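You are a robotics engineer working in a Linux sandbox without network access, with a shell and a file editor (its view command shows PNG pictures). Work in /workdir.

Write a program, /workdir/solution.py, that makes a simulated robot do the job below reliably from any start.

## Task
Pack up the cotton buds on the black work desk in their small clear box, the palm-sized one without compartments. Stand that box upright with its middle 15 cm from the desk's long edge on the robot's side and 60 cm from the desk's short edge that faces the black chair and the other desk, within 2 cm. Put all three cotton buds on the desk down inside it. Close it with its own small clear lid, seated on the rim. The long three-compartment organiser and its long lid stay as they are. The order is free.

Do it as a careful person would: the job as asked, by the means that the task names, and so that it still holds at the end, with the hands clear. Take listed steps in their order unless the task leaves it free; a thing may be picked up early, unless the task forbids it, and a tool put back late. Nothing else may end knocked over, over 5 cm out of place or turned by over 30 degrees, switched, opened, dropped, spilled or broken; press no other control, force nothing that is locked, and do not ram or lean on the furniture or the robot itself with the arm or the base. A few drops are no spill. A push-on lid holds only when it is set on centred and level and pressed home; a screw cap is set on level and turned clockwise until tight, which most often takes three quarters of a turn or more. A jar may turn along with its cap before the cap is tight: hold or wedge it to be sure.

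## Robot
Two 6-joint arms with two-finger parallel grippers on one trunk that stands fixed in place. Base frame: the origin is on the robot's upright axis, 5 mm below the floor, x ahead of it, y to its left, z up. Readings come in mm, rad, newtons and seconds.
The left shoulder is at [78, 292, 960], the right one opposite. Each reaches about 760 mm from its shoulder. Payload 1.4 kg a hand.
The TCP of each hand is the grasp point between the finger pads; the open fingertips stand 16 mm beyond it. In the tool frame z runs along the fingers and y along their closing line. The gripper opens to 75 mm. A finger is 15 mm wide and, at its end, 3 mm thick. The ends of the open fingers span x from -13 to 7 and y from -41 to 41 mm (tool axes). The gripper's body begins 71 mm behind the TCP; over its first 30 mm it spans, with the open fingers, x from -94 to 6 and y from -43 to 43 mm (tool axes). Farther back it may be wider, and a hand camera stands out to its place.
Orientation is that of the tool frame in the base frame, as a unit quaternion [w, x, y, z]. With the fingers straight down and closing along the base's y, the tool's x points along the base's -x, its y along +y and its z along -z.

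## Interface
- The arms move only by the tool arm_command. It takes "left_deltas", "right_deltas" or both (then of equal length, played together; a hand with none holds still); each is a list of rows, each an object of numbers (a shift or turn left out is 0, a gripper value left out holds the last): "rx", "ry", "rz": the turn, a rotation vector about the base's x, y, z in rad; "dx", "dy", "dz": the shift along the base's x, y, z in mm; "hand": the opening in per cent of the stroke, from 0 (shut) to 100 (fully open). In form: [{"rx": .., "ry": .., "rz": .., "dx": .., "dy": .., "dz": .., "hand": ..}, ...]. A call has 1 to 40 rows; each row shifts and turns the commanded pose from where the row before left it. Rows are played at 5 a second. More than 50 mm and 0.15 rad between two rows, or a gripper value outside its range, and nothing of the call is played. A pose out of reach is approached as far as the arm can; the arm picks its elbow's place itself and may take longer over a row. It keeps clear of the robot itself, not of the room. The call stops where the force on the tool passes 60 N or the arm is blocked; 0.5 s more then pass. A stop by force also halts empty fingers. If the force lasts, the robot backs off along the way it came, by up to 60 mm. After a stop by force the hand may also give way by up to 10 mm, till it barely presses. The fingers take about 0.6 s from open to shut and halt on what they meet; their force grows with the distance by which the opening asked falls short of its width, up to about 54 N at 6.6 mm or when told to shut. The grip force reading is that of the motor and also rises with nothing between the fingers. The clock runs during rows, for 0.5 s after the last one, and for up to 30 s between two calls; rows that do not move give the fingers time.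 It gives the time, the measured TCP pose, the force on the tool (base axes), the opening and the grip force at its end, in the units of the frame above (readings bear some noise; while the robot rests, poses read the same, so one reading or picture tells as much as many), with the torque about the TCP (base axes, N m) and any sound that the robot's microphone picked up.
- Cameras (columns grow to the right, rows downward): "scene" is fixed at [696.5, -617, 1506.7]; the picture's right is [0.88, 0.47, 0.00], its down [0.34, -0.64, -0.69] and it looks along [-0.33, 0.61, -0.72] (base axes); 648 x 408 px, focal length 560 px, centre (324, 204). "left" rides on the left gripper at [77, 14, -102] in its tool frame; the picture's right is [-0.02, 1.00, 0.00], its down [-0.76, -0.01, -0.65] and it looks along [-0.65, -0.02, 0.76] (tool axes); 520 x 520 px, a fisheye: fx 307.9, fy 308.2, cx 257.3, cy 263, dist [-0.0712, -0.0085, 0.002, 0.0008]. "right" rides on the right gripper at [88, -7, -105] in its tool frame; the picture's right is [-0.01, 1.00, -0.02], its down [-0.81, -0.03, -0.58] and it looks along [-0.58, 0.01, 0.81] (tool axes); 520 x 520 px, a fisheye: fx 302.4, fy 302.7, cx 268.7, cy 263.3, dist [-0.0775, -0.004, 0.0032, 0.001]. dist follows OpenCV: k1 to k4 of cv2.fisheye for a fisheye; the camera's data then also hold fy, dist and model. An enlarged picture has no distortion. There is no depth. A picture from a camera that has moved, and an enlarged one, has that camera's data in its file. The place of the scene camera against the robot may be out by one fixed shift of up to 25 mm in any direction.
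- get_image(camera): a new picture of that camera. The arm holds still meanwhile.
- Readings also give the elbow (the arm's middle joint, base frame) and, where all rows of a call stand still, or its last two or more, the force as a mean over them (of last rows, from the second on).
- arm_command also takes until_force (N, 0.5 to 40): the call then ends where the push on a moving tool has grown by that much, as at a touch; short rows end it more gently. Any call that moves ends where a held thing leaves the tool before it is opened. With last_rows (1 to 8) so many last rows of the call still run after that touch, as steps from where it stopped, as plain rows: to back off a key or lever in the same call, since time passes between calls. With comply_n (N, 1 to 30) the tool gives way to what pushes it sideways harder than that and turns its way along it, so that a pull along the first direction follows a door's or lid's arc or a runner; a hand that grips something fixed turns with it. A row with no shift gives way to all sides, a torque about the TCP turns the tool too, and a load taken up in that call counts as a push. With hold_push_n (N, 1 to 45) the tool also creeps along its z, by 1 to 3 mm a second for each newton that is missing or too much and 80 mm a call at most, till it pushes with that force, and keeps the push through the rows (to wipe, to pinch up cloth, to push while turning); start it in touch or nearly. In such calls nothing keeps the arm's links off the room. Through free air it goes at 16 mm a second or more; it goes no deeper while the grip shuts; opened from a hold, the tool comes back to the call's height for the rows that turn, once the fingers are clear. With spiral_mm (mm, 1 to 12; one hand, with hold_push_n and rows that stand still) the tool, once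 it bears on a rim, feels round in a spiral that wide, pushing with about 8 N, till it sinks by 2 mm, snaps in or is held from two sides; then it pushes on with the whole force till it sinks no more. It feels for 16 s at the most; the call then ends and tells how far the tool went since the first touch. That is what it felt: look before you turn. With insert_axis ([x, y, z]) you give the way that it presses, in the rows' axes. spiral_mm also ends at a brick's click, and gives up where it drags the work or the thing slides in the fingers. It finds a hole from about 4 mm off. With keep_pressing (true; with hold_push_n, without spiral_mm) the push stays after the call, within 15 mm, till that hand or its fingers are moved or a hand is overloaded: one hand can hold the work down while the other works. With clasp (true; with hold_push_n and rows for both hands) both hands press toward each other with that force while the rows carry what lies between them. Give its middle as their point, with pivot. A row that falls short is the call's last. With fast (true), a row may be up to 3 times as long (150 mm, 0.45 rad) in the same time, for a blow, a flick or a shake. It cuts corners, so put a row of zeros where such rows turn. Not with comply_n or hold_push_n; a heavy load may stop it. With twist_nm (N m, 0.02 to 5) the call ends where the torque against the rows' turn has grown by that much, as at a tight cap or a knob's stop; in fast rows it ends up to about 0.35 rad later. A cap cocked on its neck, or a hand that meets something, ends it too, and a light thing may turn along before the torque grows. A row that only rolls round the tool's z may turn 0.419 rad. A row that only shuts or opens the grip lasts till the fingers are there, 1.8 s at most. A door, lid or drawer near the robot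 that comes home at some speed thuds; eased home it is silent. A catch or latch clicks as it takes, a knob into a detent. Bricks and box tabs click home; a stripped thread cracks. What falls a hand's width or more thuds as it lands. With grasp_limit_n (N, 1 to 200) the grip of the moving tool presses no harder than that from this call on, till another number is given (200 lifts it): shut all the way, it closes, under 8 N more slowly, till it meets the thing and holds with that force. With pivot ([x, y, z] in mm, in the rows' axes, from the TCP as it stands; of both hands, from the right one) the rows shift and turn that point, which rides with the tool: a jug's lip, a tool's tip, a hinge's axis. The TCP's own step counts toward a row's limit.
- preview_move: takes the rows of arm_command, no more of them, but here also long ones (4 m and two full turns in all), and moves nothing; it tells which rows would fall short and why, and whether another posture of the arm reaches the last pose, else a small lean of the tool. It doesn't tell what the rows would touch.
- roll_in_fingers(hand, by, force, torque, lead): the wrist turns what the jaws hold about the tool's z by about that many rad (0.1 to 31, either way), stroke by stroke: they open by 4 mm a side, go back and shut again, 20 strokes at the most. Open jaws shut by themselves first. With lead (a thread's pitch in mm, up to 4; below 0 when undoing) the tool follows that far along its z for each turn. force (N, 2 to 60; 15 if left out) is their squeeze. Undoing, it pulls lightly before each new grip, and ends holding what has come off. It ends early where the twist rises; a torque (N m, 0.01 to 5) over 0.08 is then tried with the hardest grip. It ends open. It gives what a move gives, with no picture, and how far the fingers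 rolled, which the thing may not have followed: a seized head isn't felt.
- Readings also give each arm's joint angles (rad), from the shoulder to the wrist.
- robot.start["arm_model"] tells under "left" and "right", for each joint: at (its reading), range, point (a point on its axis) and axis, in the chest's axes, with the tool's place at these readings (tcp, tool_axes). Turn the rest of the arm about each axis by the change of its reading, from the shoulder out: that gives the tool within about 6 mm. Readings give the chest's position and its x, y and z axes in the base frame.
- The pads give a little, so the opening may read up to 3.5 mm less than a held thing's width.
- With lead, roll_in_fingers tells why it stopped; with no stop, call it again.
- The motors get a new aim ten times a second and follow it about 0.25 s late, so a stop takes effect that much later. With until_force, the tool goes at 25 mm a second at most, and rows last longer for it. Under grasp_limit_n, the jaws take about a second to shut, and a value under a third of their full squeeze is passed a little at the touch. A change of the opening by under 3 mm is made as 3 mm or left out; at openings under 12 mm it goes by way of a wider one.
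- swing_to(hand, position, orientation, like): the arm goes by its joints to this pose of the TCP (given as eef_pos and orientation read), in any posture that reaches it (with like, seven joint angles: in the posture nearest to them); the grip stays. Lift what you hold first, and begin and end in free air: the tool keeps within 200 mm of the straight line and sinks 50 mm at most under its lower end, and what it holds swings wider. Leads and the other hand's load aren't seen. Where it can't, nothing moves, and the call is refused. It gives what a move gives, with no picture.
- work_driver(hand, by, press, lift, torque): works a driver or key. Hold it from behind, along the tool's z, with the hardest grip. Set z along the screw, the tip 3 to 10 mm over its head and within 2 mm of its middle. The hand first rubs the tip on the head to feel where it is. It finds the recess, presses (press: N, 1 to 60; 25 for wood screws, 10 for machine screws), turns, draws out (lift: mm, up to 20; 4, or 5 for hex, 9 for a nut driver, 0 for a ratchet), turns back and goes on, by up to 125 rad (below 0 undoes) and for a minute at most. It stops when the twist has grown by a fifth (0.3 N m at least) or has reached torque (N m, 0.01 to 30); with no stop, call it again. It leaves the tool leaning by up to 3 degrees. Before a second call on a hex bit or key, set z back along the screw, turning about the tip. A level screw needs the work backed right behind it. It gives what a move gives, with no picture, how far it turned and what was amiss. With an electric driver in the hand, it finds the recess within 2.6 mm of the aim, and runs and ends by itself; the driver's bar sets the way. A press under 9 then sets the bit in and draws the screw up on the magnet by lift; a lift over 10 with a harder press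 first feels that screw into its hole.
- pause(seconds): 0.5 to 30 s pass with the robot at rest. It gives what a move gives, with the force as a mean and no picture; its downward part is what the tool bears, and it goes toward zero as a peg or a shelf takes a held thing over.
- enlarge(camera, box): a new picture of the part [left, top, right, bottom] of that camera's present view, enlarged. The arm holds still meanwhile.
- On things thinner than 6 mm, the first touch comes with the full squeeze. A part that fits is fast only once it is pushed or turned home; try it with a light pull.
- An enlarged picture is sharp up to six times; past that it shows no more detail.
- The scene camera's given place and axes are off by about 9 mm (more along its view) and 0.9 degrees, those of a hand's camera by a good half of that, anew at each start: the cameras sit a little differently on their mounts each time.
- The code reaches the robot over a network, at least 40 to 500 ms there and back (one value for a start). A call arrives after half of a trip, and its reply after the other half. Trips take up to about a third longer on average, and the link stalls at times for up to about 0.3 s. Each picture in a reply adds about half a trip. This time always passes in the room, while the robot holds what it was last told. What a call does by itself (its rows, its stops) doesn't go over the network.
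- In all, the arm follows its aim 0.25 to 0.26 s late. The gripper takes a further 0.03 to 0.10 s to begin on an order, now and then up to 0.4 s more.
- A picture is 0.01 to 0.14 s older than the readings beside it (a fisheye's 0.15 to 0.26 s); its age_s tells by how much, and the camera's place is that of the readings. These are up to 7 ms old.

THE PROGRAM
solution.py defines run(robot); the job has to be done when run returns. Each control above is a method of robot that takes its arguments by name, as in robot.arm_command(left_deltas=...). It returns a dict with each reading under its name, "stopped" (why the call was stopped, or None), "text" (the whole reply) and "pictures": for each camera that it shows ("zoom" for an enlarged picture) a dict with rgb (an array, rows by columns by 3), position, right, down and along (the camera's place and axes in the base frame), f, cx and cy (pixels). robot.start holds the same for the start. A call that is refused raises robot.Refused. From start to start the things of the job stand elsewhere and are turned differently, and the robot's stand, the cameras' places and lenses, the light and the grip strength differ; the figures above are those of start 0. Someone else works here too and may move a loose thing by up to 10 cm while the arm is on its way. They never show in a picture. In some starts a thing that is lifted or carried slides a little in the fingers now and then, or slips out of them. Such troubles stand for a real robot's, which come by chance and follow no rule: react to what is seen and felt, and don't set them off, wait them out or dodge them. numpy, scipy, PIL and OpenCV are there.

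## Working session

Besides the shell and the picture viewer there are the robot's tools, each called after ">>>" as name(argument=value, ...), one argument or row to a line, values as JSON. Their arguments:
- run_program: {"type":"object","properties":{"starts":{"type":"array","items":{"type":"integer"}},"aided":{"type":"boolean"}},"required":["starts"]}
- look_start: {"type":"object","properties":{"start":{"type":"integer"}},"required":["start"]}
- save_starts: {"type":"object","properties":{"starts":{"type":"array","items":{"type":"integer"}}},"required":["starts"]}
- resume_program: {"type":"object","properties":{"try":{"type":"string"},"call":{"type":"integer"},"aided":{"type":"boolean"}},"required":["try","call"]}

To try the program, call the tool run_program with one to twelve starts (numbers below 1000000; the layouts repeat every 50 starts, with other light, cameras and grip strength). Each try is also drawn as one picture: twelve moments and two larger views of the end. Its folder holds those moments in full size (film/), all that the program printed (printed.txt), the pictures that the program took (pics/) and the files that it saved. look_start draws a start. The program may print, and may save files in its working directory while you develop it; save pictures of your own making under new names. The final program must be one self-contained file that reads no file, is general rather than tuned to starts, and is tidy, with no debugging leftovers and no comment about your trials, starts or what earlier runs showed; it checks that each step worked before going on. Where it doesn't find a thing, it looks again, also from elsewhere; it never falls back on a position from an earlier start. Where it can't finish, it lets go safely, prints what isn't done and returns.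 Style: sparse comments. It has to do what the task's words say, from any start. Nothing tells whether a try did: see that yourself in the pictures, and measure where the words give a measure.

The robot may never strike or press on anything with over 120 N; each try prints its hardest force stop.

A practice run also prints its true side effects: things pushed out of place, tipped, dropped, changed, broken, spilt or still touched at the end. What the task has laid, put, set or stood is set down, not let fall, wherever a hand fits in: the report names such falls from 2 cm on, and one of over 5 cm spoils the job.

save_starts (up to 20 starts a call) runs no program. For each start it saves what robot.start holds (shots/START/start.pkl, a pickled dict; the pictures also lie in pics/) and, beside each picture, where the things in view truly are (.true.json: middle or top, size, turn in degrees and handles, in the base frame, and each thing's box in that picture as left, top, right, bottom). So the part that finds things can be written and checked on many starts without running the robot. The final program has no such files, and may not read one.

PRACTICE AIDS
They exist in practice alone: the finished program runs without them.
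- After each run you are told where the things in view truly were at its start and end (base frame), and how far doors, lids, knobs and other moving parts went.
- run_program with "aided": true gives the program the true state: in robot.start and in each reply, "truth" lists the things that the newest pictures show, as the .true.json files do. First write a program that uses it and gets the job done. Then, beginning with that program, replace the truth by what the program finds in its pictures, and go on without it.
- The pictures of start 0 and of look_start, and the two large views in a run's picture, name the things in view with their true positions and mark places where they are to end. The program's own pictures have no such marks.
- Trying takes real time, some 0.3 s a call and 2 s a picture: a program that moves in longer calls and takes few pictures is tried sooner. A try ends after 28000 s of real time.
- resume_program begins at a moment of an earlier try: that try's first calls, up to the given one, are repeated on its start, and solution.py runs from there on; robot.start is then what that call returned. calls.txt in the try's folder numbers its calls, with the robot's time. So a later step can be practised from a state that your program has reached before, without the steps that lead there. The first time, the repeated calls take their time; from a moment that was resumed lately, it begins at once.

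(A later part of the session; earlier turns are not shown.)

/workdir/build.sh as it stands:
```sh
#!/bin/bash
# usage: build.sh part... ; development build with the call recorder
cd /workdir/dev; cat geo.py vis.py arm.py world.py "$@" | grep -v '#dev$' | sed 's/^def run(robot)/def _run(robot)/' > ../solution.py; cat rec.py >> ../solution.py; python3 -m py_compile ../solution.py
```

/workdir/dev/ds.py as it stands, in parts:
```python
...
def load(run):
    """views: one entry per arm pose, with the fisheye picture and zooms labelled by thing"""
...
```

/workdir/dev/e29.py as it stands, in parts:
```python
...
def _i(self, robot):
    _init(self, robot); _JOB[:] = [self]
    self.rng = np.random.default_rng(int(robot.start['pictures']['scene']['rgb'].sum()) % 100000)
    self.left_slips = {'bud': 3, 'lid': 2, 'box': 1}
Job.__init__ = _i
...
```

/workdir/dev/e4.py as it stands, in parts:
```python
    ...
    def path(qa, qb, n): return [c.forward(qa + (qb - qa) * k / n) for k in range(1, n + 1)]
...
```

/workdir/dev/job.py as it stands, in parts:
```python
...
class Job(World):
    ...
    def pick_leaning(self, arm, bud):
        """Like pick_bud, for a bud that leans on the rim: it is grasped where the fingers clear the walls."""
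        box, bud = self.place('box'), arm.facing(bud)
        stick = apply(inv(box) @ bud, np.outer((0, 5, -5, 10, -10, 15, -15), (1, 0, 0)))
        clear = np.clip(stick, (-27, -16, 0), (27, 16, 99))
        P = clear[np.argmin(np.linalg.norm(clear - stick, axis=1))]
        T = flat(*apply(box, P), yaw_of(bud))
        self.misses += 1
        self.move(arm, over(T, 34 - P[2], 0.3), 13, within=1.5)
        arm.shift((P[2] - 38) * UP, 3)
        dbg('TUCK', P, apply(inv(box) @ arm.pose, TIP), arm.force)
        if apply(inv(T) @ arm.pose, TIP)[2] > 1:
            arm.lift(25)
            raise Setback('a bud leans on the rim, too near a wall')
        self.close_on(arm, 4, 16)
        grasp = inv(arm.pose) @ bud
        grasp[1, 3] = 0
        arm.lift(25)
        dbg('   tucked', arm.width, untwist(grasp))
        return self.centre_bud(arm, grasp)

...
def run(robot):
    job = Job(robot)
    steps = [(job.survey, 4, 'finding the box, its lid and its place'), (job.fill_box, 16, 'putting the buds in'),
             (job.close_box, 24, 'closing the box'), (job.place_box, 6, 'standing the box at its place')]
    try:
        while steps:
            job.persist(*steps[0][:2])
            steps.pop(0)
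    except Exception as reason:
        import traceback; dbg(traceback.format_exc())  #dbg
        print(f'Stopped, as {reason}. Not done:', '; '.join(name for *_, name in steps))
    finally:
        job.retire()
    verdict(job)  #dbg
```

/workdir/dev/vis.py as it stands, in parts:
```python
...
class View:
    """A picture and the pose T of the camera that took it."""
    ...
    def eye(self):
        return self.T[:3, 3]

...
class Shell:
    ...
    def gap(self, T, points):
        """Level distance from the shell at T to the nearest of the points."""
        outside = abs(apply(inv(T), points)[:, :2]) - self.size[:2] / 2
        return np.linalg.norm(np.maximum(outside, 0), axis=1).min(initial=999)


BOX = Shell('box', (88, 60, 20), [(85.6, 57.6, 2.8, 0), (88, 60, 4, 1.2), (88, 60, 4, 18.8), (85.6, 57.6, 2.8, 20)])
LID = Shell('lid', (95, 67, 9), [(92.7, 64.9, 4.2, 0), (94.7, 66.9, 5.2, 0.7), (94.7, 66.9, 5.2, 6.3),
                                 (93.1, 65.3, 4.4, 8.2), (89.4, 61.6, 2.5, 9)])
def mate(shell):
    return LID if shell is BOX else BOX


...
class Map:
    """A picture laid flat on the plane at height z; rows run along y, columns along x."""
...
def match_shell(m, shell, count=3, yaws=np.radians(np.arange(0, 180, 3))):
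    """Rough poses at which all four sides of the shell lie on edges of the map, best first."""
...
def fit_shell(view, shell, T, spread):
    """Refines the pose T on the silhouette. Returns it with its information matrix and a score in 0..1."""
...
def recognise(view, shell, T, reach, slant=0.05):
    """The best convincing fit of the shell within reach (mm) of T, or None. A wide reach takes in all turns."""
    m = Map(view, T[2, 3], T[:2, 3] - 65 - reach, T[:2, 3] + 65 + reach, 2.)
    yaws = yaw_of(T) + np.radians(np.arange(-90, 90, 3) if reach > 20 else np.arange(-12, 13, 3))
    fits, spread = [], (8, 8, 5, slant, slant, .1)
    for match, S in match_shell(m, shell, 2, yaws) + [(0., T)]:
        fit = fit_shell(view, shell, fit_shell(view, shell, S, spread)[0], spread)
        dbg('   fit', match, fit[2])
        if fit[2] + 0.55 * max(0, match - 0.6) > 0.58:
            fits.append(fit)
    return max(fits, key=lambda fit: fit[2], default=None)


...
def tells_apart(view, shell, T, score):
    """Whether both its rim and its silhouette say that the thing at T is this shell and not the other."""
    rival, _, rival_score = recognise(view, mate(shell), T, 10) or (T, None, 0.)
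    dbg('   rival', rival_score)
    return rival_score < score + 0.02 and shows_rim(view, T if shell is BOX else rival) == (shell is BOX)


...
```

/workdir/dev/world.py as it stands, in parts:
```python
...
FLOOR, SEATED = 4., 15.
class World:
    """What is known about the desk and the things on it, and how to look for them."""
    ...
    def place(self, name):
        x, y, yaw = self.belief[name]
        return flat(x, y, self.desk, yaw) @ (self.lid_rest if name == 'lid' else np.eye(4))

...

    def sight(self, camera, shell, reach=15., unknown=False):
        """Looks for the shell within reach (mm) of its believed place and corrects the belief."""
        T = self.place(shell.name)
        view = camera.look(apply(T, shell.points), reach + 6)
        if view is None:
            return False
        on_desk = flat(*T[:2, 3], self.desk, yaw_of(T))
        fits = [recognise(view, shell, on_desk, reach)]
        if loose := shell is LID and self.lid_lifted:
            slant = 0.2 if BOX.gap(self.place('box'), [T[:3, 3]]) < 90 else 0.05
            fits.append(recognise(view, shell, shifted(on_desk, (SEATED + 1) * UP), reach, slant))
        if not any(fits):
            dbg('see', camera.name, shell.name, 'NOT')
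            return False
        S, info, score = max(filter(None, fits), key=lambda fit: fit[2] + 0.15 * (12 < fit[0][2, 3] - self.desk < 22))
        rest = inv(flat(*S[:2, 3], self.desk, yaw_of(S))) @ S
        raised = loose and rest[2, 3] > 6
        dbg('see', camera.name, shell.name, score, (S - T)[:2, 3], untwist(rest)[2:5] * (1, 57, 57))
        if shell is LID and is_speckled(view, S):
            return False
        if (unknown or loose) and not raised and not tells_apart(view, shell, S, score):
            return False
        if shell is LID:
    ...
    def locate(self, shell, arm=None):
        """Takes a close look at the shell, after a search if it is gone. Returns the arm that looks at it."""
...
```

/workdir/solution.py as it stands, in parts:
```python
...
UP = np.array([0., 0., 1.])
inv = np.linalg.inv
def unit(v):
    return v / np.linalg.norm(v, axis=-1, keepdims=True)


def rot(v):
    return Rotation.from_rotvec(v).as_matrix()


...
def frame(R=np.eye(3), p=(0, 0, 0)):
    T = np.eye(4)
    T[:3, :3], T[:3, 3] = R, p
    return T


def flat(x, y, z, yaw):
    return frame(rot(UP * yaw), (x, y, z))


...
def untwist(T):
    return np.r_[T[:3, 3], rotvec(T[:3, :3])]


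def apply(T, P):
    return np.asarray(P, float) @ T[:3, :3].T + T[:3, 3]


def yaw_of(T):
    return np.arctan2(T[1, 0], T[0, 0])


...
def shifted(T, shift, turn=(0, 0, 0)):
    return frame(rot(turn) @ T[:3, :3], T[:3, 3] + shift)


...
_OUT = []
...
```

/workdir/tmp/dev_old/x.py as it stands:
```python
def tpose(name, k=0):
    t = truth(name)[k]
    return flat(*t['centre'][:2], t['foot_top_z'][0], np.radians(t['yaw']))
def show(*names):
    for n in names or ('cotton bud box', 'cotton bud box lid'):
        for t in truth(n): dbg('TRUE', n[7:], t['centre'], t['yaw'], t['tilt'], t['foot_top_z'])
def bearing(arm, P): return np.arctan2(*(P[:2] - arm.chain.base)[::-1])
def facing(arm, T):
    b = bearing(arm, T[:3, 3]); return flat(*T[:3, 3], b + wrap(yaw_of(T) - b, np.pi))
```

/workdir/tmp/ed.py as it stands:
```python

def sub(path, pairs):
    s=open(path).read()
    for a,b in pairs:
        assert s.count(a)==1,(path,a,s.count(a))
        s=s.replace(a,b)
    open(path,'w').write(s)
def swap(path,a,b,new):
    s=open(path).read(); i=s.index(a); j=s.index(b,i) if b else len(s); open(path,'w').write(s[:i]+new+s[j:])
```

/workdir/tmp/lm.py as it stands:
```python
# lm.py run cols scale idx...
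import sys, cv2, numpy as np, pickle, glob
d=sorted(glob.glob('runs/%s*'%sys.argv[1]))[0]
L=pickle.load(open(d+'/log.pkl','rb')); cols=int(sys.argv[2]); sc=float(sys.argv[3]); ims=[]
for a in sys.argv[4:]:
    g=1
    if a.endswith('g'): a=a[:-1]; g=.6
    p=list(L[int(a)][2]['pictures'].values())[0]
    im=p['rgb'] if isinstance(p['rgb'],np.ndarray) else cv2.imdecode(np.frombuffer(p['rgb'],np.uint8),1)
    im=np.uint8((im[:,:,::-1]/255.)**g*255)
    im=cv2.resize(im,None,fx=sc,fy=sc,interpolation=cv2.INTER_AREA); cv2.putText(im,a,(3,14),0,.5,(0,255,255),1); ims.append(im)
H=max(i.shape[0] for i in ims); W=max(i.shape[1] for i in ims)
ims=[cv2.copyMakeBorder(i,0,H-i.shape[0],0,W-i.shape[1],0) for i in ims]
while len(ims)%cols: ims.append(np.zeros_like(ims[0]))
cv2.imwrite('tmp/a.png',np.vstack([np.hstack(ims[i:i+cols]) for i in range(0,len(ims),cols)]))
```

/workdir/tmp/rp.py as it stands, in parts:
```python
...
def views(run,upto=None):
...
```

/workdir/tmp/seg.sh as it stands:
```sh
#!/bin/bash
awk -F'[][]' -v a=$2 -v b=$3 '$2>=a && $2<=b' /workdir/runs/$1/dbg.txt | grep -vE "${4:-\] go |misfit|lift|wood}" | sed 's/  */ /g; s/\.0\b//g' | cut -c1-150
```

```bash
cd /workdir && grep -E "INJECT|SETBACK|TAKE|DRAG" runs/070_start224/dbg.txt | cut -c1-110 | tail -8; N=$(grep "INJECT lid" runs/070_start224/dbg.txt | tail -1 | sed 's/\].*//; s/\[//'); bash tmp/seg.sh 070_start224 $N $((N+40)) '\] go |lift|misfit|wood' | head -70
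```

```text
[247] INJECT lid
[247] SETBACK injected slip
[270] DRAG right 0.1 0.0 [ 415.06 -125.15] [ 429.32 -200.65]
[289] DRAG right 0.1 0.0 [ 437.69 -202.52] [ 431.88 -240.3 ]
[300] SETBACK the lid lay too near the box
[310] TAKE lid right 0.1 66.5 [ 0.14 -1.67 18.32] [-3.8 -0.5  4.9]
[317] INJECT lid
[317] SETBACK injected slip
[317] INJECT lid
[317] TRUE bud [437, -163, 751] 180 120 [748, 754]
[317] TRUE bud [437, -158, 751] -1 60 [748, 754]
[317] TRUE bud [433, -151, 751] 179 120 [748, 754]
[317] TRUE bud box [435, -139, 755] -1 0 [745, 765]
[317] TRUE bud box lid [430, -202, 759] 2 18 [745, 774]
[317] SETBACK injected slip
[324] fit 0.45 0.46
[324] fit 0 0.13
[324] fit 0.42 0.49
[324] fit 0.27 0.17
[324] fit 0 0.13
[324] see right lid NOT
[326] fit 0.43 0.47
[326] fit 0.26 0.16
[326] fit 0 0.13
[326] fit 0.44 0.41
[326] fit 0.28 0.19
[326] fit 0 0.14
[326] see right lid NOT
[328] fit 0.54 0.37
[328] fit 0.28 0.14
[328] fit 0 0.15
[328] fit 0.48 0.53
[328] fit 0.28 0.2
[328] fit 0 0.26
[328] see right lid NOT
[330] fit 0.45 0.3
[330] fit 0 0.17
[330] fit 0.52 0.36
[330] fit 0 0.18
[330] see scene lid NOT
[332] cand right lid 0.85 [ 440. -132.5] 0
[334] fit 0.8 0.48
[334] fit 0.78 0.66
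[334] fit 0 0.66
[334] fit 0.7 0.63
[334] fit 0.57 0.66
[334] fit 0 0.54
[334] see right lid 0.66 [ 0.62 -4.36] [-2.3 0.85 1.09]
[334] fit 0.93 0.73
[334] fit 0.42 0.46
[334] fit 0 0.73
[334] rival 0.73
[336] fit 0.77 0.46
[336] fit 0.59 0.73
[336] fit 0 0.73
[336] fit 0.7 0.65
[336] fit 0.35 0.6
[336] fit 0 0.54
[336] see right lid 0.73 [-6.05 -0.07] [-7.15 -1.92 -0.5 ]
[336] fit 0.67 0.72
[336] fit 0.39 0.33
[336] fit 0 0.72
[336] rival 0.72
[336] rim 0.29
[338] fit 0.77 0.71
[338] fit 0.67 0.49
[338] fit 0 0.5
[338] fit 0.72 0.66
[338] fit 0.6 0.4
[338] fit 0 0.5
[338] see right lid 0.71 [ 0.3 -9.2] [-5.35 -1.27 3.8 ]
[338] fit 0.82 0.75
[338] fit 0.38 0.37
[338] fit 0 0.75
[338] rival 0.75
[340] fit 0.79 0.71
[340] fit 0.64 0.3
[340] fit 0 0.55
```

```bash
cd /workdir && cp solution.py tmp/sol70inj.py && python3 - <<'E'
import sys; sys.path.insert(0,'tmp')
from ed import *
sub('dev/vis.py',[("""    m = Map(view, T[2, 3], T[:2, 3] - 65 - reach, T[:2, 3] + 65 + reach, 2.)
    yaws = yaw_of(T) + np.radians(""","""    half = np.full(2, 65. + reach)
    m = Map(View(view.pic, inv(T) @ view.T), 0, -half, half, 2.)
    yaws = np.radians("""),
("""    for match, S in match_shell(m, shell, 2, yaws) + [(0., T)]:
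        fit = fit_shell(view, shell, fit_shell(view, shell, S, spread)[0], spread)""","""    for match, S in match_shell(m, shell, 2, yaws) + [(0., np.eye(4))]:
        fit = fit_shell(view, shell, fit_shell(view, shell, T @ S, spread)[0], spread)""")])
E
./build.sh x.py job.py; cat > tmp/lean1.py <<'E'
import sys,pickle; sys.path.insert(0,'/workdir')
import solution as S_
from solution import *
d='runs/070_start224'; L=pickle.load(open(d+'/log.pkl','rb')); V=pickle.load(open(d+'/views.pkl','rb'))
np.set_printoptions(precision=2,suppress=True,linewidth=200)
box=flat(435,-139,745,0)
for i,P,reach in ((324,(432,-235),22),(326,(432,-235),22),(328,(432,-235),22),(330,(432,-235),22),(334,(440,-132),55),(336,(440,-132),55),(338,(440,-132),55)):
    view=View(L[i][2]['pictures']['zoom'],V[i])
    for tilt in ((.32,0,0),(-.32,0,0),(0,.24,0),(0,-.24,0)):
        del S_._OUT[:]
        f=recognise(view,LID,flat(*P,755,0)@frame(rot(tilt)),reach,.1)
        print(i,tilt,[l[12:] for l in S_._OUT],f and (untwist(f[0])*(1,1,1,57,57,57),round(f[2],2)))
E
OMP_NUM_THREADS=1 python3 tmp/lean1.py; python3 tmp/lm.py 070_start224 4 0.6 324 326 334 336
```

```text
324 (0.32, 0, 0) ['0.47 0.52', '0.0 0.15'] None
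324 (-0.32, 0, 0) ['0.56 0.48', '0.27 0.15', '0.0 0.18'] None
324 (0, 0.24, 0) ['0.59 0.63', '0.0 0.17'] (array([ 430.44, -199.35,  759.07,   15.62,    6.79,    2.14]), np.float64(0.63))
324 (0, -0.24, 0) ['0.66 0.49', '0.0 0.16'] None
326 (0.32, 0, 0) ['0.5 0.5', '0.0 0.17'] None
326 (-0.32, 0, 0) ['0.47 0.5', '0.27 0.3', '0.0 0.15'] None
326 (0, 0.24, 0) ['0.61 0.51', '0.3 0.24', '0.0 0.19'] None
326 (0, -0.24, 0) ['0.57 0.7', '0.26 0.18', '0.0 0.2'] (array([ 430.65, -198.76,  753.13,   17.38,   -3.03,    1.4 ]), np.float64(0.7))
328 (0.32, 0, 0) ['0.48 0.59', '0.25 0.17', '0.0 0.13'] (array([ 433.86, -195.69,  772.53,   16.92,   -0.78,    2.39]), np.float64(0.59))
328 (-0.32, 0, 0) ['0.71 0.36', '0.33 0.21', '0.0 0.13'] None
328 (0, 0.24, 0) ['0.63 0.46', '0.37 0.34', '0.0 0.13'] None
328 (0, -0.24, 0) ['0.68 0.53', '0.28 0.29', '0.0 0.15'] None
330 (0.32, 0, 0) ['0.72 0.61', '0.0 0.21'] (array([ 442.23, -203.63,  765.94,   18.12,   -1.43,    1.92]), np.float64(0.61))
330 (-0.32, 0, 0) ['0.37 0.36', '0.0 0.19'] None
330 (0, 0.24, 0) ['0.5 0.42', '0.49 0.48', '0.0 0.2'] None
330 (0, -0.24, 0) ['0.46 0.31', '0.0 0.15'] None
334 (0.32, 0, 0) ['0.83 0.53', '0.7 0.49', '0.0 0.48'] (array([ 433.43, -203.28,  734.02,   16.56,    0.26,    2.21]), np.float64(0.53))
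334 (-0.32, 0, 0) ['0.62 0.56', '0.56 0.37', '0.0 0.58'] None
334 (0, 0.24, 0) ['0.74 0.66', '0.65 0.47', '0.0 0.62'] (array([ 440.34, -137.19,  742.41,    1.46,    2.38,    0.08]), np.float64(0.66))
334 (0, -0.24, 0) ['0.69 0.38', '0.56 0.48', '0.0 0.38'] None
336 (0.32, 0, 0) ['0.62 0.65', '0.5 0.46', '0.0 0.29'] (array([ 430.89, -198.85,  754.  ,   19.64,    1.07,    1.86]), np.float64(0.65))
336 (-0.32, 0, 0) ['0.54 0.43', '0.51 0.6', '0.0 0.56'] (array([ 432.74, -138.68,  758.1 ,  -16.36,   -1.78,   -1.35]), np.float64(0.6))
336 (0, 0.24, 0) ['0.69 0.49', '0.42 0.57', '0.0 0.53'] None
336 (0, -0.24, 0) ['0.75 0.51', '0.51 0.49', '0.0 0.49'] (array([ 430.57, -197.69,  758.7 ,   10.72,   -7.72,    3.45]), np.float64(0.51))
338 (0.32, 0, 0) ['0.7 0.54', '0.48 0.46', '0.0 0.59'] (array([ 440.42, -134.57,  747.61,   25.31,   -0.89,   -0.07]), np.float64(0.59))
338 (-0.32, 0, 0) ['0.6 0.58', '0.57 0.45', '0.0 0.62'] (array([ 439.55, -140.73,  749.81,  -12.98,    9.35,   -0.72]), np.float64(0.62))
338 (0, 0.24, 0) ['0.75 0.65', '0.66 0.46', '0.0 0.65'] (array([ 438.37, -139.96,  751.86,   -4.87,   14.04,   -2.  ]), np.float64(0.65))
338 (0, -0.24, 0) ['0.64 0.66', '0.57 0.49', '0.0 0.29'] (array([ 432.13, -197.66,  752.9 ,   14.35,    0.28,    1.81]), np.float64(0.66))
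```

View /workdir/tmp/a.png

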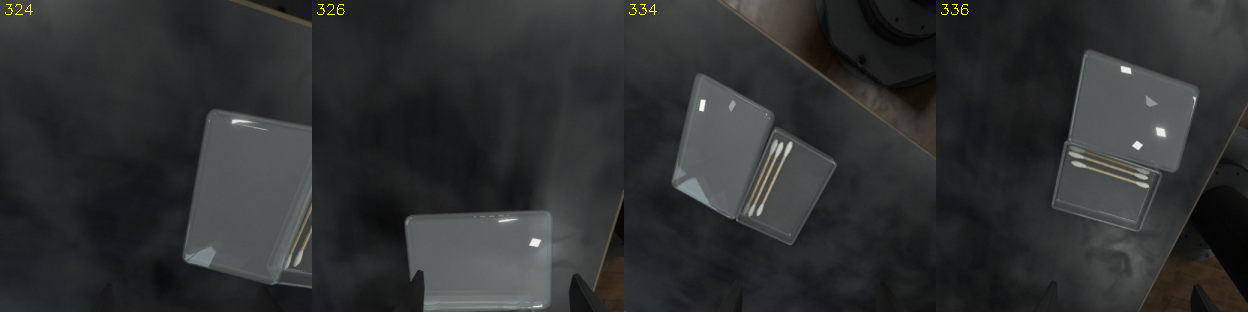

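```bash
cd /workdir && bash tmp/seg.sh 070_start224 332 460 '\] go |lift|misfit|wood' | awk '/cand/{printf "\n%s:", $0; next} /fit/{printf " %s/%s", $3,$4} /see/{printf " <%s>", $5}' | cut -c1-330 | head -16
```

```text
[332] cand right lid 0.85 [ 440. -132.5] 0: 0.8/0.48 0.78/0.66 0/0.66 0.7/0.63 0.57/0.66 0/0.54 <0.66> 0.93/0.73 0.42/0.46 0/0.73 0.77/0.46 0.59/0.73 0/0.73 0.7/0.65 0.35/0.6 0/0.54 <0.73> 0.67/0.72 0.39/0.33 0/0.72 0.77/0.71 0.67/0.49 0/0.5 0.72/0.66 0.6/0.4 0/0.5 <0.71> 0.82/0.75 0.38/0.37 0/0.75 0.79/0.71 0.64/0.3 0/0.55 0.71
[340] cand right lid 0.7 [ 432.5 -202.5] 0: 0.71/0.44 0.68/0.73 0/0.44 0.66/0.59 0.48/0.72 0/0.57 <0.73> 0.82/0.79 0.36/0.32 0/0.79 0.72/0.43 0.53/0.71 0/0.43 0.71/0.58 0.39/0.55 0/0.56 <0.71> 0.7/0.72 0.26/0.34 0/0.72 0.78/0.7 0.71/0.49 0/0.49 0.68/0.64 0.58/0.7 0/0.3 <0.7> 0.82/0.74 0.45/0.3 0/0.67 0.79/0.71 0.64/0.31 0/0.33 0
[348] cand right lid 0.52 [ 305. -330.] 90: 0.37/0.31 0.36/0.33 0/0.21 0.43/0.31 0.35/0.22 0/0.19 <NOT> 0.39/0.47 0.35/0.47 0/0.45 0.33/0.38 0.3/0.47 0/0.19 <NOT> 0.42/0.21 0.4/0.35 0/0.45 0.41/0.16 0.4/0.18 0/0.18 <NOT> 0.35/0.39 0.29/0.36 0/0.34 0.38/0.4 0.31/0.39 0/0.2 <NOT>
[356] cand right lid 0.47 [ 305. -302.5] 90:
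[358] cand right lid 0.74 [ 437.5 -130. ] 0: 0.78/0.46 0.78/0.66 0/0.66 0.7/0.62 0.57/0.65 0/0.52 <0.66> 0.93/0.72 0.44/0.44 0/0.73 0.79/0.45 0.6/0.72 0/0.72 0.75/0.65 0.35/0.57 0/0.57 <0.72> 0.69/0.72 0.38/0.34 0/0.72 0.77/0.71 0.68/0.45 0/0.46 0.68/0.45 0.55/0.63 0/0.56 <0.71> 0.79/0.74 0.38/0.37 0/0.74 0.79/0.71 0.68/0.3 0/0.
[366] cand right lid 0.72 [ 430. -200.] 0: 0.72/0.44 0.69/0.72 0/0.44 0.66/0.6 0.47/0.58 0/0.38 <0.72> 0.82/0.78 0.36/0.32 0/0.78 0.73/0.49 0.52/0.7 0/0.46 0.71/0.48 0.38/0.54 0/0.59 <0.7> 0.71/0.72 0.26/0.34 0/0.72 0.79/0.7 0.7/0.49 0/0.49 0.67/0.64 0.55/0.71 0/0.64 <0.71> 0.83/0.75 0.45/0.31 0/0.68 0.79/0.72 0.65/0.31 0/0.33 0
[374] cand right lid 0.51 [ 700. -327.5] 102: 0.49/0.36 0.38/0.44 0/0.45 0.67/0.38 0.44/0.34 0/0.41 <NOT> 0.45/0.46 0.4/0.46 0/0.46 0.45/0.45 0.41/0.42 0/0.31 <NOT> 0.48/0.44 0.42/0.46 0/0.44 0.54/0.41 0.46/0.45 0/0.4 <NOT> 0/0 0/0 <NOT>
[382] cand right lid 0.46 [ 377.5 -422.5] 0:
[383] cand scene lid 0.83 [ 427.5 -132.5] 0:
[383] cand scene lid 0.74 [ 422.5 -195. ] 6:
[383] cand scene lid 0.47 [645. 385.] 9:
[383] cand scene lid 0.43 [ 305. -247.5] 87:
[385] cand right lid 0.83 [ 440. -132.5] 0:
[385] cand right lid 0.69 [ 432.5 -200. ] 0:
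[385] cand right lid 0.43 [ 310. -327.5] 96:
```

```bash
cd /workdir && python3 - <<'E'
import sys; sys.path.insert(0,'tmp')
from ed import *
sub('dev/vis.py',[('"""The best convincing fit of the shell within reach (mm) of T, or None. A wide reach takes in all turns."""','"""The convincing fits of the shell within reach (mm) of T, best first. A wide reach takes in all turns."""'),
("    return max(fits, key=lambda fit: fit[2], default=None)\n","    return sorted(fits, key=lambda fit: -fit[2])\n"),
("rival, _, rival_score = recognise(view, mate(shell), T, 10) or (T, None, 0.)","rival, _, rival_score = (recognise(view, mate(shell), T, 10) or [(T, None, 0.)])[0]")])
sub('dev/world.py',[("""        fits = [recognise(view, shell, on_desk, reach)]
        if loose := shell is LID and self.lid_lifted:
            slant = 0.2 if BOX.gap(self.place('box'), [T[:3, 3]]) < 90 else 0.05
            fits.append(recognise(view, shell, shifted(on_desk, (SEATED + 1) * UP), reach, slant))
        if not any(fits):
""","""        loose = shell is LID and self.lid_lifted
        fits = self.recognise_loose_lid(view, on_desk, reach) if loose else recognise(view, shell, on_desk, reach)
        if not fits:
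"""),
("max(filter(None, fits), key=lambda fit: fit[2] + 0.15 * (12 < fit[0][2, 3] - self.desk < 22))","fits[0]"),
("    def sight(self, camera",'''    def recognise_loose_lid(self, view, T, reach):
        """Fits of a lid that may lie on the desk at T, lie on the box or lean on it, likeliest first."""
        def rank(fit):
            x, y, z = apply(inv(box), fit[0][:3, 3])
            return fit[2] + 0.15 * (12 < z < 22) - 0.3 * (z < 6 and np.hypot(x, y) < 15)
        box = self.place('box')
        to_box = (box - T)[:3, 3]
        near = BOX.gap(box, [T[:3, 3]]) < 90
        starts = [(T, 0.05), (shifted(T, (SEATED + 1) * UP), 0.2 if near else 0.05)]
        if near and np.linalg.norm(to_box) > 35:
            starts.append((shifted(T, 10 * UP, 0.3 * np.cross(unit(to_box), UP)), 0.1))
        return sorted((fit for S, slant in starts for fit in recognise(view, LID, S, reach, slant)), key=rank)[::-1]

    def sight(self, camera''')])
E
cat > tmp/lean2.py <<'E'
import sys,pickle; sys.path.insert(0,'/workdir')
import solution as S_
from solution import *
d='runs/070_start224'; L=pickle.load(open(d+'/log.pkl','rb')); V=pickle.load(open(d+'/views.pkl','rb'))
np.set_printoptions(precision=2,suppress=True,linewidth=200)
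class W: place=lambda s,n: flat(436,-137,745,0)
for i,P,reach in [(i,(432,-235),22) for i in (324,326,328,330)]+[(i,(440,-132),55) for i in (334,336,338,340)]+[(i,(432,-202),55) for i in (342,344,346,348,368,370,372)]:
    view=View(L[i][2]['pictures']['zoom'],V[i])
    f=World.recognise_loose_lid(W(),view,flat(*P,745,0),reach)
    print(i,f and (untwist(f[0][0])*(1,1,1,57,57,57),round(f[0][2],2)))
E
./build.sh x.py job.py; OMP_NUM_THREADS=1 python3 tmp/lean2.py; grep -E "TUCK" runs/070_start220/dbg.txt | head -4; grep -A5 -m1 "PACKED 0 1" runs/070_start220/dbg.txt
```

```text
324 (array([ 430.4 , -199.36,  759.23,   16.03,    6.93,    2.16]), np.float64(0.63))
326 (array([ 430.08, -200.29,  757.13,   20.49,  -11.32,   -0.42]), np.float64(0.69))
328 (array([ 433.76, -195.66,  772.08,   16.06,   -1.16,    2.51]), np.float64(0.58))
330 (array([ 442.14, -203.6 ,  765.85,   18.12,   -1.42,    1.92]), np.float64(0.61))
334 (array([ 431.94, -198.67,  754.06,   17.8 ,    0.71,    2.1 ]), np.float64(0.63))
336 (array([ 430.89, -198.84,  754.05,   19.61,    1.  ,    1.87]), np.float64(0.65))
338 (array([ 432.08, -197.34,  753.44,   14.43,    0.61,    1.71]), np.float64(0.66))
340 (array([ 435.48, -200.88,  758.35,   17.86,   -0.35,    2.22]), np.float64(0.59))
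342 (array([ 437.75, -139.59,  758.44,  -13.36,   -2.39,   -1.99]), np.float64(0.58))
344 (array([ 430.68, -199.13,  752.58,   15.9 ,    1.11,    2.1 ]), np.float64(0.59))
346 (array([ 431.35, -199.38,  752.44,   17.78,    0.31,    2.2 ]), np.float64(0.64))
348 (array([ 434.77, -200.59,  757.55,   17.8 ,   -0.21,    2.28]), np.float64(0.59))
368 (array([ 437.9 , -139.61,  759.22,  -13.79,   -2.68,   -2.17]), np.float64(0.58))
370 (array([ 430.18, -199.65,  752.58,   15.88,    1.61,    2.15]), np.float64(0.6))
372 (array([ 431.69, -199.5 ,  752.41,   17.82,    0.17,    2.23]), np.float64(0.64))
[77] TUCK [10.48 16.   10.66] [11.18 16.23 12.91] [-1.6  0.3  6.7]
[83] TUCK [10.53 16.   10.65] [10.91 16.2  12.58] [-2.4  0.9  9. ]
[89] TUCK [-19.02  16.    17.18] [-20.06  16.76  18.8 ] [-2.   1.5  7. ]
[95] TUCK [10.34 16.   10.66] [10.77 17.03 12.55] [-3.6  1.7  9.1]
[74] PACKED 0 1 [array([-4.17, 24.33, 13.91, -0.  ])]
[74] TRUE bud [402.0, 227.0, 761.0] -176.0 0 [759.0, 763.0]
[74] TRUE bud [385.0, -343.0, 773.0] -6.0 13 [763.0, 783.0]
[74] TRUE bud [477.0, 161.0, 761.0] -106.0 0 [759.0, 763.0]
[74] TRUE bud box [382.0, -318.0, 769.0] -6.0 0 [759.0, 779.0]
[75] go [-1.18  0.9   1.01] 1.53
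```

```bash
cd /workdir && python3 - <<'E'
import sys; sys.path.insert(0,'tmp')
from ed import *
sub('dev/world.py',[("""            return fit[2] + 0.15 * (12 < z < 22) - 0.3 * (z < 6 and np.hypot(x, y) < 15)
""","""            just_the_box = np.hypot(x, y) < 15 and (z < 6 or fit[0][2, 2] < 0.985)
            return fit[2] + 0.15 * (12 < z < 22) - 0.3 * just_the_box
""")])
sub('dev/job.py',[("""        clear = np.clip(stick, (-27, -16, 0), (27, 16, 99))
""","""        room = np.array([27, 16 + self.misses % 4, 99])
        clear = np.clip(stick, -room, room)
"""),("(job.fill_box, 16,","(job.fill_box, 20,")])
E
./build.sh x.py job.py; OMP_NUM_THREADS=1 python3 tmp/lean2.py | grep -E "^(342|368)"; cat dev/e15.py; sed "s/{'bud': 3, 'lid': 2, 'box': 1}/{'bud': 0, 'lid': 3, 'box': 0}/; s/< 0.55/< 0.6/" dev/e29.py > dev/e31.py
```

```text
342 (array([ 431.28, -199.02,  752.23,   18.92,   -0.08,    2.29]), np.float64(0.61))
368 (array([ 431.41, -198.84,  752.99,   18.32,    0.26,    2.13]), np.float64(0.61))
def _run(robot):
    job = Job(robot)
    try:
        job.persist(job.survey, 3)
        job.find_buds(3)
        job.persist(lambda: job.pitch_for(job.left, job.place('box')) or job.bring_box(job.left), 4)
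        job.persist(job.close_box, 24)
    except GiveUp as reason:
        print('Not done:', reason)
    job.put_back()
    for arm in job.arms:
        arm.park()
    verdict(job)
```

```bash
cd /workdir && cat >> dev/e31.py <<'E'
Job.fill_box = lambda self: bool(self.locate(BOX))
E
./build.sh x.py job.py e31.py e15.py
```

```text
(no output)
```

>>> run_program(
  starts=[250,254,255,256,257,260,261,263,266,274],
  aided=true,
)

```text
start 250: the program ran to its end; ended at 418 s after 147 calls; force stops 0; side effects: none; picture: runs/071_start250/film.png
truly, at the start (base frame, mm): cotton bud box middle [475.0, -127.0, 765.0], turned 4.0 degrees; work desk top [731.0, 139.0, 755.0], turned -87.0 degrees; cotton bud middle [407.0, 264.0, 757.0], turned -177.0 degrees; cotton bud middle [415.0, -27.0, 757.0], turned -77.0 degrees; cotton bud middle [514.0, 349.0, 757.0], turned 104.0 degrees; cotton bud box lid middle [588.0, -124.0, 760.0], turned -56.0 degrees; practice tile middle [598.0, 454.0, 760.0], turned 40.0 degrees
truly, at the end (base frame, mm): cotton bud box middle [583.0, -210.0, 765.0], turned -2.0 degrees; work desk top [731.0, 139.0, 755.0], turned -87.0 degrees; cotton bud middle [407.0, 264.0, 757.0], turned -177.0 degrees; cotton bud middle [415.0, -27.0, 757.0], turned -77.0 degrees; cotton bud middle [514.0, 349.0, 757.0], turned 104.0 degrees; cotton bud box lid middle [583.0, -210.0, 775.0], turned -2.0 degrees; practice tile middle [598.0, 454.0, 760.0], turned 40.0 degrees; sixty second key middle [669.0, 591.0, 845.0], slid to -0.0 (shut 0.0, open 2.0)
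truly, parts that move: sixty second key slides from 0 (shut) to 2 (open) mm: -0 at the start, -0 to -0 on the way, -0 at the end
VERDICT goal [  61. -328.] buds 0 lid [ 0.  0. 10.] 0 setbacks 0 sets 1 presses 1

start 254: the program ran to its end; ended at 400 s after 149 calls; force stops 0; side effects: none; picture: runs/071_start254/film.png
truly, at the start (base frame, mm): cotton bud box middle [416.0, -318.0, 758.0], turned -1.0 degrees; work desk top [682.0, 13.0, 748.0], turned -94.0 degrees; cotton bud middle [376.0, 94.0, 750.0], turned 142.0 degrees; cotton bud middle [397.0, -155.0, 750.0], turned -81.0 degrees; cotton bud middle [591.0, 96.0, 750.0], turned 161.0 degrees; cotton bud box lid middle [589.0, -108.0, 752.0], turned 150.0 degrees
truly, at the end (base frame, mm): cotton bud box middle [472.0, -8.0, 758.0], turned -4.0 degrees; work desk top [682.0, 13.0, 748.0], turned -94.0 degrees; cotton bud middle [376.0, 94.0, 750.0], turned 142.0 degrees; cotton bud middle [397.0, -155.0, 750.0], turned -81.0 degrees; cotton bud middle [591.0, 96.0, 750.0], turned 161.0 degrees; cotton bud box lid middle [473.0, -9.0, 767.0], turned 176.0 degrees; sixty second key middle [671.0, 469.0, 838.0], slid to -0.0 (shut 0.0, open 2.0); thirty second key middle [676.0, 553.0, 838.0], slid to -0.0 (shut 0.0, open 2.0); practice tile middle [638.0, 315.0, 753.0], turned -51.0 degrees
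truly, parts that move: sixty second key slides from 0 (shut) to 2 (open) mm: -0 at the start, -0 to -0 on the way, -0 at the end; thirty second key slides from 0 (shut) to 2 (open) mm: -0 at the start, -0 to -0 on the way, -0 at the end
VERDICT goal [  0. -26.] buds 0 lid [ 1. -1.  9.] 0 setbacks 0 sets 1 presses 1

start 255: the program ran to its end; ended at 789 s after 266 calls; force stops 0; side effects: none; picture: runs/071_start255/film.png
truly, at the start (base frame, mm): cotton bud box middle [387.0, -257.0, 765.0], turned -1.0 degrees; work desk top [664.0, 75.0, 755.0], turned -85.0 degrees; cotton bud middle [527.0, 183.0, 757.0], turned -90.0 degrees; cotton bud middle [400.0, -117.0, 757.0], turned -134.0 degrees; cotton bud middle [407.0, 248.0, 757.0], turned -117.0 degrees; cotton bud box lid middle [603.0, -135.0, 760.0], turned 61.0 degrees
truly, at the end (base frame, mm): cotton bud box middle [454.0, 5.0, 765.0], turned 1.0 degrees; work desk top [664.0, 75.0, 755.0], turned -85.0 degrees; cotton bud middle [527.0, 183.0, 757.0], turned -90.0 degrees; cotton bud middle [470.0, -204.0, 757.0], turned -104.0 degrees; cotton bud middle [407.0, 248.0, 757.0], turned -117.0 degrees; cotton bud box lid middle [454.0, 8.0, 777.0], turned 1.0 degrees; sixty second key middle [586.0, 524.0, 845.0], slid to -0.0 (shut 0.0, open 2.0); thirty second key middle [579.0, 608.0, 845.0], slid to -0.0 (shut 0.0, open 2.0); nail lamp middle [616.0, 569.0, 800.0], turned -85.0 degrees; practice tile middle [615.0, 407.0, 760.0], turned -12.0 degrees
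truly, parts that move: sixty second key slides from 0 (shut) to 2 (open) mm: -0 at the start, -0 to -0 on the way, -0 at the end; thirty second key slides from 0 (shut) to 2 (open) mm: -0 at the start, -0 to -0 on the way, -0 at the end
VERDICT goal [ -2. -42.] buds 0 lid [ 0.  3. 12.] 5 setbacks 5 sets 0 presses 1

start 256: the program ran to its end; ended at 484 s after 204 calls; force stops 0; side effects: none; picture: runs/071_start256/film.png
truly, at the start (base frame, mm): cotton bud box middle [380.0, -306.0, 752.0], turned -7.0 degrees; work desk top [655.0, -34.0, 742.0], turned -96.0 degrees; cotton bud middle [448.0, 74.0, 744.0], turned 108.0 degrees; cotton bud middle [338.0, -112.0, 744.0], turned -31.0 degrees; cotton bud middle [540.0, 10.0, 744.0], turned -68.0 degrees; cotton bud box lid middle [478.0, -186.0, 747.0], turned -66.0 degrees; nail sticker sheet middle [625.0, -398.0, 743.0], its own corners [[598.0, -441.0, 742.0], [660.0, -436.0, 742.0], [653.0, -354.0, 742.0], [591.0, -359.0, 742.0]], 100% lying open
truly, at the end (base frame, mm): cotton bud box middle [483.0, -24.0, 752.0], turned -4.0 degrees; work desk top [655.0, -34.0, 742.0], turned -96.0 degrees; cotton bud middle [448.0, 74.0, 744.0], turned 108.0 degrees; cotton bud middle [338.0, -112.0, 744.0], turned -31.0 degrees; cotton bud middle [540.0, 10.0, 744.0], turned -68.0 degrees; cotton bud box lid middle [483.0, -24.0, 762.0], turned -4.0 degrees; sixty second key middle [663.0, 422.0, 832.0], slid to -0.0 (shut 0.0, open 2.0); nail sticker sheet middle [625.0, -398.0, 743.0], its own corners [[598.0, -441.0, 742.0], [660.0, -436.0, 742.0], [653.0, -354.0, 742.0], [591.0, -359.0, 742.0]], 100% lying open; thirty second key middle [672.0, 506.0, 832.0], slid to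 -0.0 (shut 0.0, open 2.0)
truly, parts that move: sixty second key slides from 0 (shut) to 2 (open) mm: -0 at the start, -0 to -0 on the way, -0 at the end; thirty second key slides from 0 (shut) to 2 (open) mm: -0 at the start, -0 to -0 on the way, -0 at the end
VERDICT goal [38. -2.] buds 0 lid [ 0.  0. 10.] 1 setbacks 3 sets 1 presses 1

start 257: the program ran to its end; ended at 423 s after 157 calls; force stops 0; side effects: none; picture: runs/071_start257/film.png
truly, at the start (base frame, mm): cotton bud box middle [370.0, -222.0, 759.0], turned -8.0 degrees; work desk top [670.0, -20.0, 749.0], turned -93.0 degrees; cotton bud middle [486.0, 151.0, 751.0], turned 148.0 degrees; cotton bud middle [394.0, -155.0, 751.0], turned 0.0 degrees; cotton bud middle [455.0, 208.0, 751.0], turned -4.0 degrees; cotton bud box lid middle [519.0, -185.0, 753.0], turned -82.0 degrees; practice tile middle [616.0, 272.0, 754.0], turned -16.0 degrees
truly, at the end (base frame, mm): cotton bud box middle [459.0, -26.0, 759.0], turned -4.0 degrees; work desk top [670.0, -20.0, 749.0], turned -93.0 degrees; cotton bud middle [486.0, 151.0, 751.0], turned 148.0 degrees; cotton bud middle [393.0, -155.0, 751.0], turned -2.0 degrees; cotton bud middle [455.0, 208.0, 751.0], turned -4.0 degrees; cotton bud box lid middle [460.0, -26.0, 768.0], turned 176.0 degrees; sixty second key middle [653.0, 436.0, 839.0], slid to -0.0 (shut 0.0, open 2.0); thirty second key middle [657.0, 520.0, 839.0], slid to -0.0 (shut 0.0, open 2.0); practice tile middle [616.0, 272.0, 754.0], turned -16.0 degrees
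truly, parts that move: sixty second key slides from 0 (shut) to 2 (open) mm: -0 at the start, -0 to -0 on the way, -0 at the end; thirty second key slides from 0 (shut) to 2 (open) mm: -0 at the start, -0 to -0 on the way, -0 at the end
VERDICT goal [-1. -7.] buds 0 lid [1. 0. 9.] 0 setbacks 1 sets 1 presses 1

start 260: the program ran to its end; ended at 624 s after 227 calls; force stops 0; side effects: none; picture: runs/071_start260/film.png
truly, at the start (base frame, mm): cotton bud box middle [434.0, -250.0, 751.0], turned -4.0 degrees; work desk top [733.0, -52.0, 741.0], turned -95.0 degrees; cotton bud middle [589.0, 37.0, 743.0], turned -33.0 degrees; cotton bud middle [493.0, -169.0, 743.0], turned -92.0 degrees; cotton bud middle [636.0, 151.0, 743.0], turned 149.0 degrees; cotton bud box lid middle [602.0, -188.0, 745.0], turned -165.0 degrees
truly, at the end (base frame, mm): cotton bud box middle [461.0, -255.0, 751.0], turned -8.0 degrees; work desk top [733.0, -52.0, 741.0], turned -95.0 degrees; cotton bud middle [589.0, 37.0, 743.0], turned -33.0 degrees; cotton bud middle [493.0, -169.0, 743.0], turned -92.0 degrees; cotton bud middle [636.0, 151.0, 743.0], turned 149.0 degrees; cotton bud box lid middle [461.0, -254.0, 760.0], turned 172.0 degrees
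truly, parts that move: sixty second key slides from 0 (shut) to 2 (open) mm: -0 at the start, -0 to -0 on the way, -0 at the end
VERDICT goal [ -62. -211.] buds 0 lid [0. 1. 9.] 0 setbacks 2 sets 1 presses 1

start 261: the program ran to its end; ended at 812 s after 341 calls; force stops 0; side effects: none; picture: runs/071_start261/film.png
truly, at the start (base frame, mm): cotton bud box middle [521.0, -109.0, 770.0], turned -4.0 degrees; work desk top [716.0, 99.0, 760.0], turned -88.0 degrees; cotton bud middle [403.0, 184.0, 762.0], turned 33.0 degrees; cotton bud middle [418.0, 4.0, 762.0], turned -152.0 degrees; cotton bud middle [473.0, 293.0, 762.0], turned 95.0 degrees; cotton bud box lid middle [632.0, 102.0, 764.0], turned 156.0 degrees; practice tile middle [624.0, 423.0, 765.0], turned 42.0 degrees
truly, at the end (base frame, mm): cotton bud box middle [487.0, 184.0, 770.0], turned 61.0 degrees; work desk top [716.0, 99.0, 760.0], turned -88.0 degrees; cotton bud middle [403.0, 184.0, 762.0], turned 33.0 degrees; cotton bud middle [419.0, 7.0, 762.0], turned -145.0 degrees; cotton bud middle [473.0, 293.0, 762.0], turned 95.0 degrees; cotton bud box lid middle [487.0, 184.0, 779.0], turned -119.0 degrees; practice tile middle [624.0, 423.0, 765.0], turned 42.0 degrees; sixty second key middle [662.0, 552.0, 850.0], slid to -0.0 (shut 0.0, open 2.0); thirty second key middle [659.0, 636.0, 850.0], slid to -0.0 (shut 0.0, open 2.0)
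truly, parts that move: sixty second key slides from 0 (shut) to 2 (open) mm: -0 at the start, -0 to -0 on the way, -0 at the end; thirty second key slides from 0 (shut) to 2 (open) mm: -0 at the start, -0 to -0 on the way, -0 at the end
VERDICT goal [-19. 102.] buds 0 lid [0. 0. 9.] 0 setbacks 4 sets 0 presses 3

start 263: the program ran to its end; ended at 436 s after 160 calls; force stops 0; side effects: none; picture: runs/071_start263/film.png
truly, at the start (base frame, mm): cotton bud box middle [376.0, -102.0, 759.0], turned 0.0 degrees; work desk top [660.0, 67.0, 749.0], turned -91.0 degrees; cotton bud middle [460.0, 134.0, 751.0], turned -8.0 degrees; cotton bud middle [363.0, 76.0, 751.0], turned -82.0 degrees; cotton bud middle [529.0, 320.0, 751.0], turned -154.0 degrees; cotton bud box lid middle [521.0, -116.0, 753.0], turned -32.0 degrees; practice tile middle [566.0, 402.0, 754.0], turned -25.0 degrees; sixty second key middle [626.0, 522.0, 839.0], slid to -0.0 (shut 0.0, open 2.0)
truly, at the end (base frame, mm): cotton bud box middle [457.0, -254.0, 759.0], turned -4.0 degrees; work desk top [660.0, 67.0, 749.0], turned -91.0 degrees; cotton bud middle [460.0, 134.0, 751.0], turned -8.0 degrees; cotton bud middle [363.0, 76.0, 751.0], turned -82.0 degrees; cotton bud middle [529.0, 320.0, 751.0], turned -154.0 degrees; cotton bud box lid middle [457.0, -254.0, 768.0], turned -5.0 degrees; practice tile middle [566.0, 402.0, 754.0], turned -25.0 degrees; sixty second key middle [626.0, 522.0, 839.0], slid to -0.0 (shut 0.0, open 2.0); thirty second key middle [627.0, 606.0, 839.0], slid to -0.0 (shut 0.0, open 2.0); nail lamp middle [661.0, 563.0, 794.0], turned -91.0 degrees
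truly, parts that move: sixty second key slides from 0 (shut) to 2 (open) mm: -0 at the start, -0 to -0 on the way, -0 at the end; thirty second key slides from 0 (shut) to 2 (open) mm: -0 at the start, -0 to -0 on the way, -0 at the end
VERDICT goal [   7. -315.] buds 0 lid [0. 0. 9.] 0 setbacks 1 sets 0 presses 2

start 266: the program ran to its end; ended at 417 s after 166 calls; force stops 0; side effects: none; picture: runs/071_start266/film.png
truly, at the start (base frame, mm): cotton bud box middle [462.0, -169.0, 769.0], turned -1.0 degrees; work desk top [697.0, 145.0, 759.0], turned -86.0 degrees; cotton bud middle [403.0, 328.0, 761.0], turned 38.0 degrees; cotton bud middle [376.0, 91.0, 761.0], turned -75.0 degrees; cotton bud middle [608.0, 137.0, 761.0], turned 154.0 degrees; cotton bud box lid middle [524.0, -73.0, 764.0], turned 94.0 degrees
truly, at the end (base frame, mm): cotton bud box middle [454.0, -83.0, 769.0], turned 4.0 degrees; work desk top [697.0, 145.0, 759.0], turned -86.0 degrees; cotton bud middle [403.0, 328.0, 761.0], turned 38.0 degrees; cotton bud middle [376.0, 91.0, 761.0], turned -75.0 degrees; cotton bud middle [608.0, 137.0, 761.0], turned 154.0 degrees; cotton bud box lid middle [454.0, -82.0, 779.0], turned 4.0 degrees; sixty second key middle [625.0, 595.0, 849.0], slid to -0.0 (shut 0.0, open 2.0); practice tile middle [612.0, 443.0, 764.0], turned -18.0 degrees; thirty second key middle [618.0, 679.0, 849.0], slid to -0.0 (shut 0.0, open 2.0)
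truly, parts that move: sixty second key slides from 0 (shut) to 2 (open) mm: -0 at the start, -0 to -0 on the way, -0 at the end; thirty second key slides from 0 (shut) to 2 (open) mm: -0 at the start, -0 to -0 on the way, -0 at the end
VERDICT goal [ -34. -203.] buds 0 lid [ 0.  1. 10.] 0 setbacks 3 sets 0 presses 1

start 274: the program ran to its end; ended at 525 s after 203 calls; force stops 0; side effects: none; picture: runs/071_start274/film.png
truly, at the start (base frame, mm): cotton bud box middle [410.0, -224.0, 755.0], turned -6.0 degrees; work desk top [713.0, 41.0, 745.0], turned -93.0 degrees; cotton bud middle [435.0, 33.0, 747.0], turned 104.0 degrees; cotton bud middle [408.0, -44.0, 747.0], turned -43.0 degrees; cotton bud middle [656.0, 44.0, 747.0], turned 113.0 degrees; cotton bud box lid middle [581.0, -101.0, 749.0], turned 51.0 degrees; nail sticker sheet middle [703.0, -324.0, 745.0], its own corners [[678.0, -369.0, 745.0], [740.0, -360.0, 745.0], [728.0, -279.0, 745.0], [667.0, -287.0, 745.0]], 100% lying open
truly, at the end (base frame, mm): cotton bud box middle [471.0, -265.0, 755.0], turned -6.0 degrees; work desk top [713.0, 41.0, 745.0], turned -93.0 degrees; cotton bud middle [435.0, 33.0, 747.0], turned 104.0 degrees; cotton bud middle [408.0, -44.0, 747.0], turned -43.0 degrees; cotton bud middle [656.0, 44.0, 747.0], turned 113.0 degrees; cotton bud box lid middle [471.0, -266.0, 764.0], turned -6.0 degrees; practice tile middle [638.0, 381.0, 750.0], turned 3.0 degrees; sixty second key middle [696.0, 497.0, 835.0], slid to -0.0 (shut 0.0, open 2.0)
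truly, parts that move: sixty second key slides from 0 (shut) to 2 (open) mm: -0 at the start, -0 to -0 on the way, -0 at the end; thirty second key slides from 0 (shut) to 2 (open) mm: -0 at the start, -0 to -0 on the way, -0 at the end
VERDICT goal [ -32. -307.] buds 0 lid [ 0. -1.  9.] 0 setbacks 1 sets 1 presses 2
```

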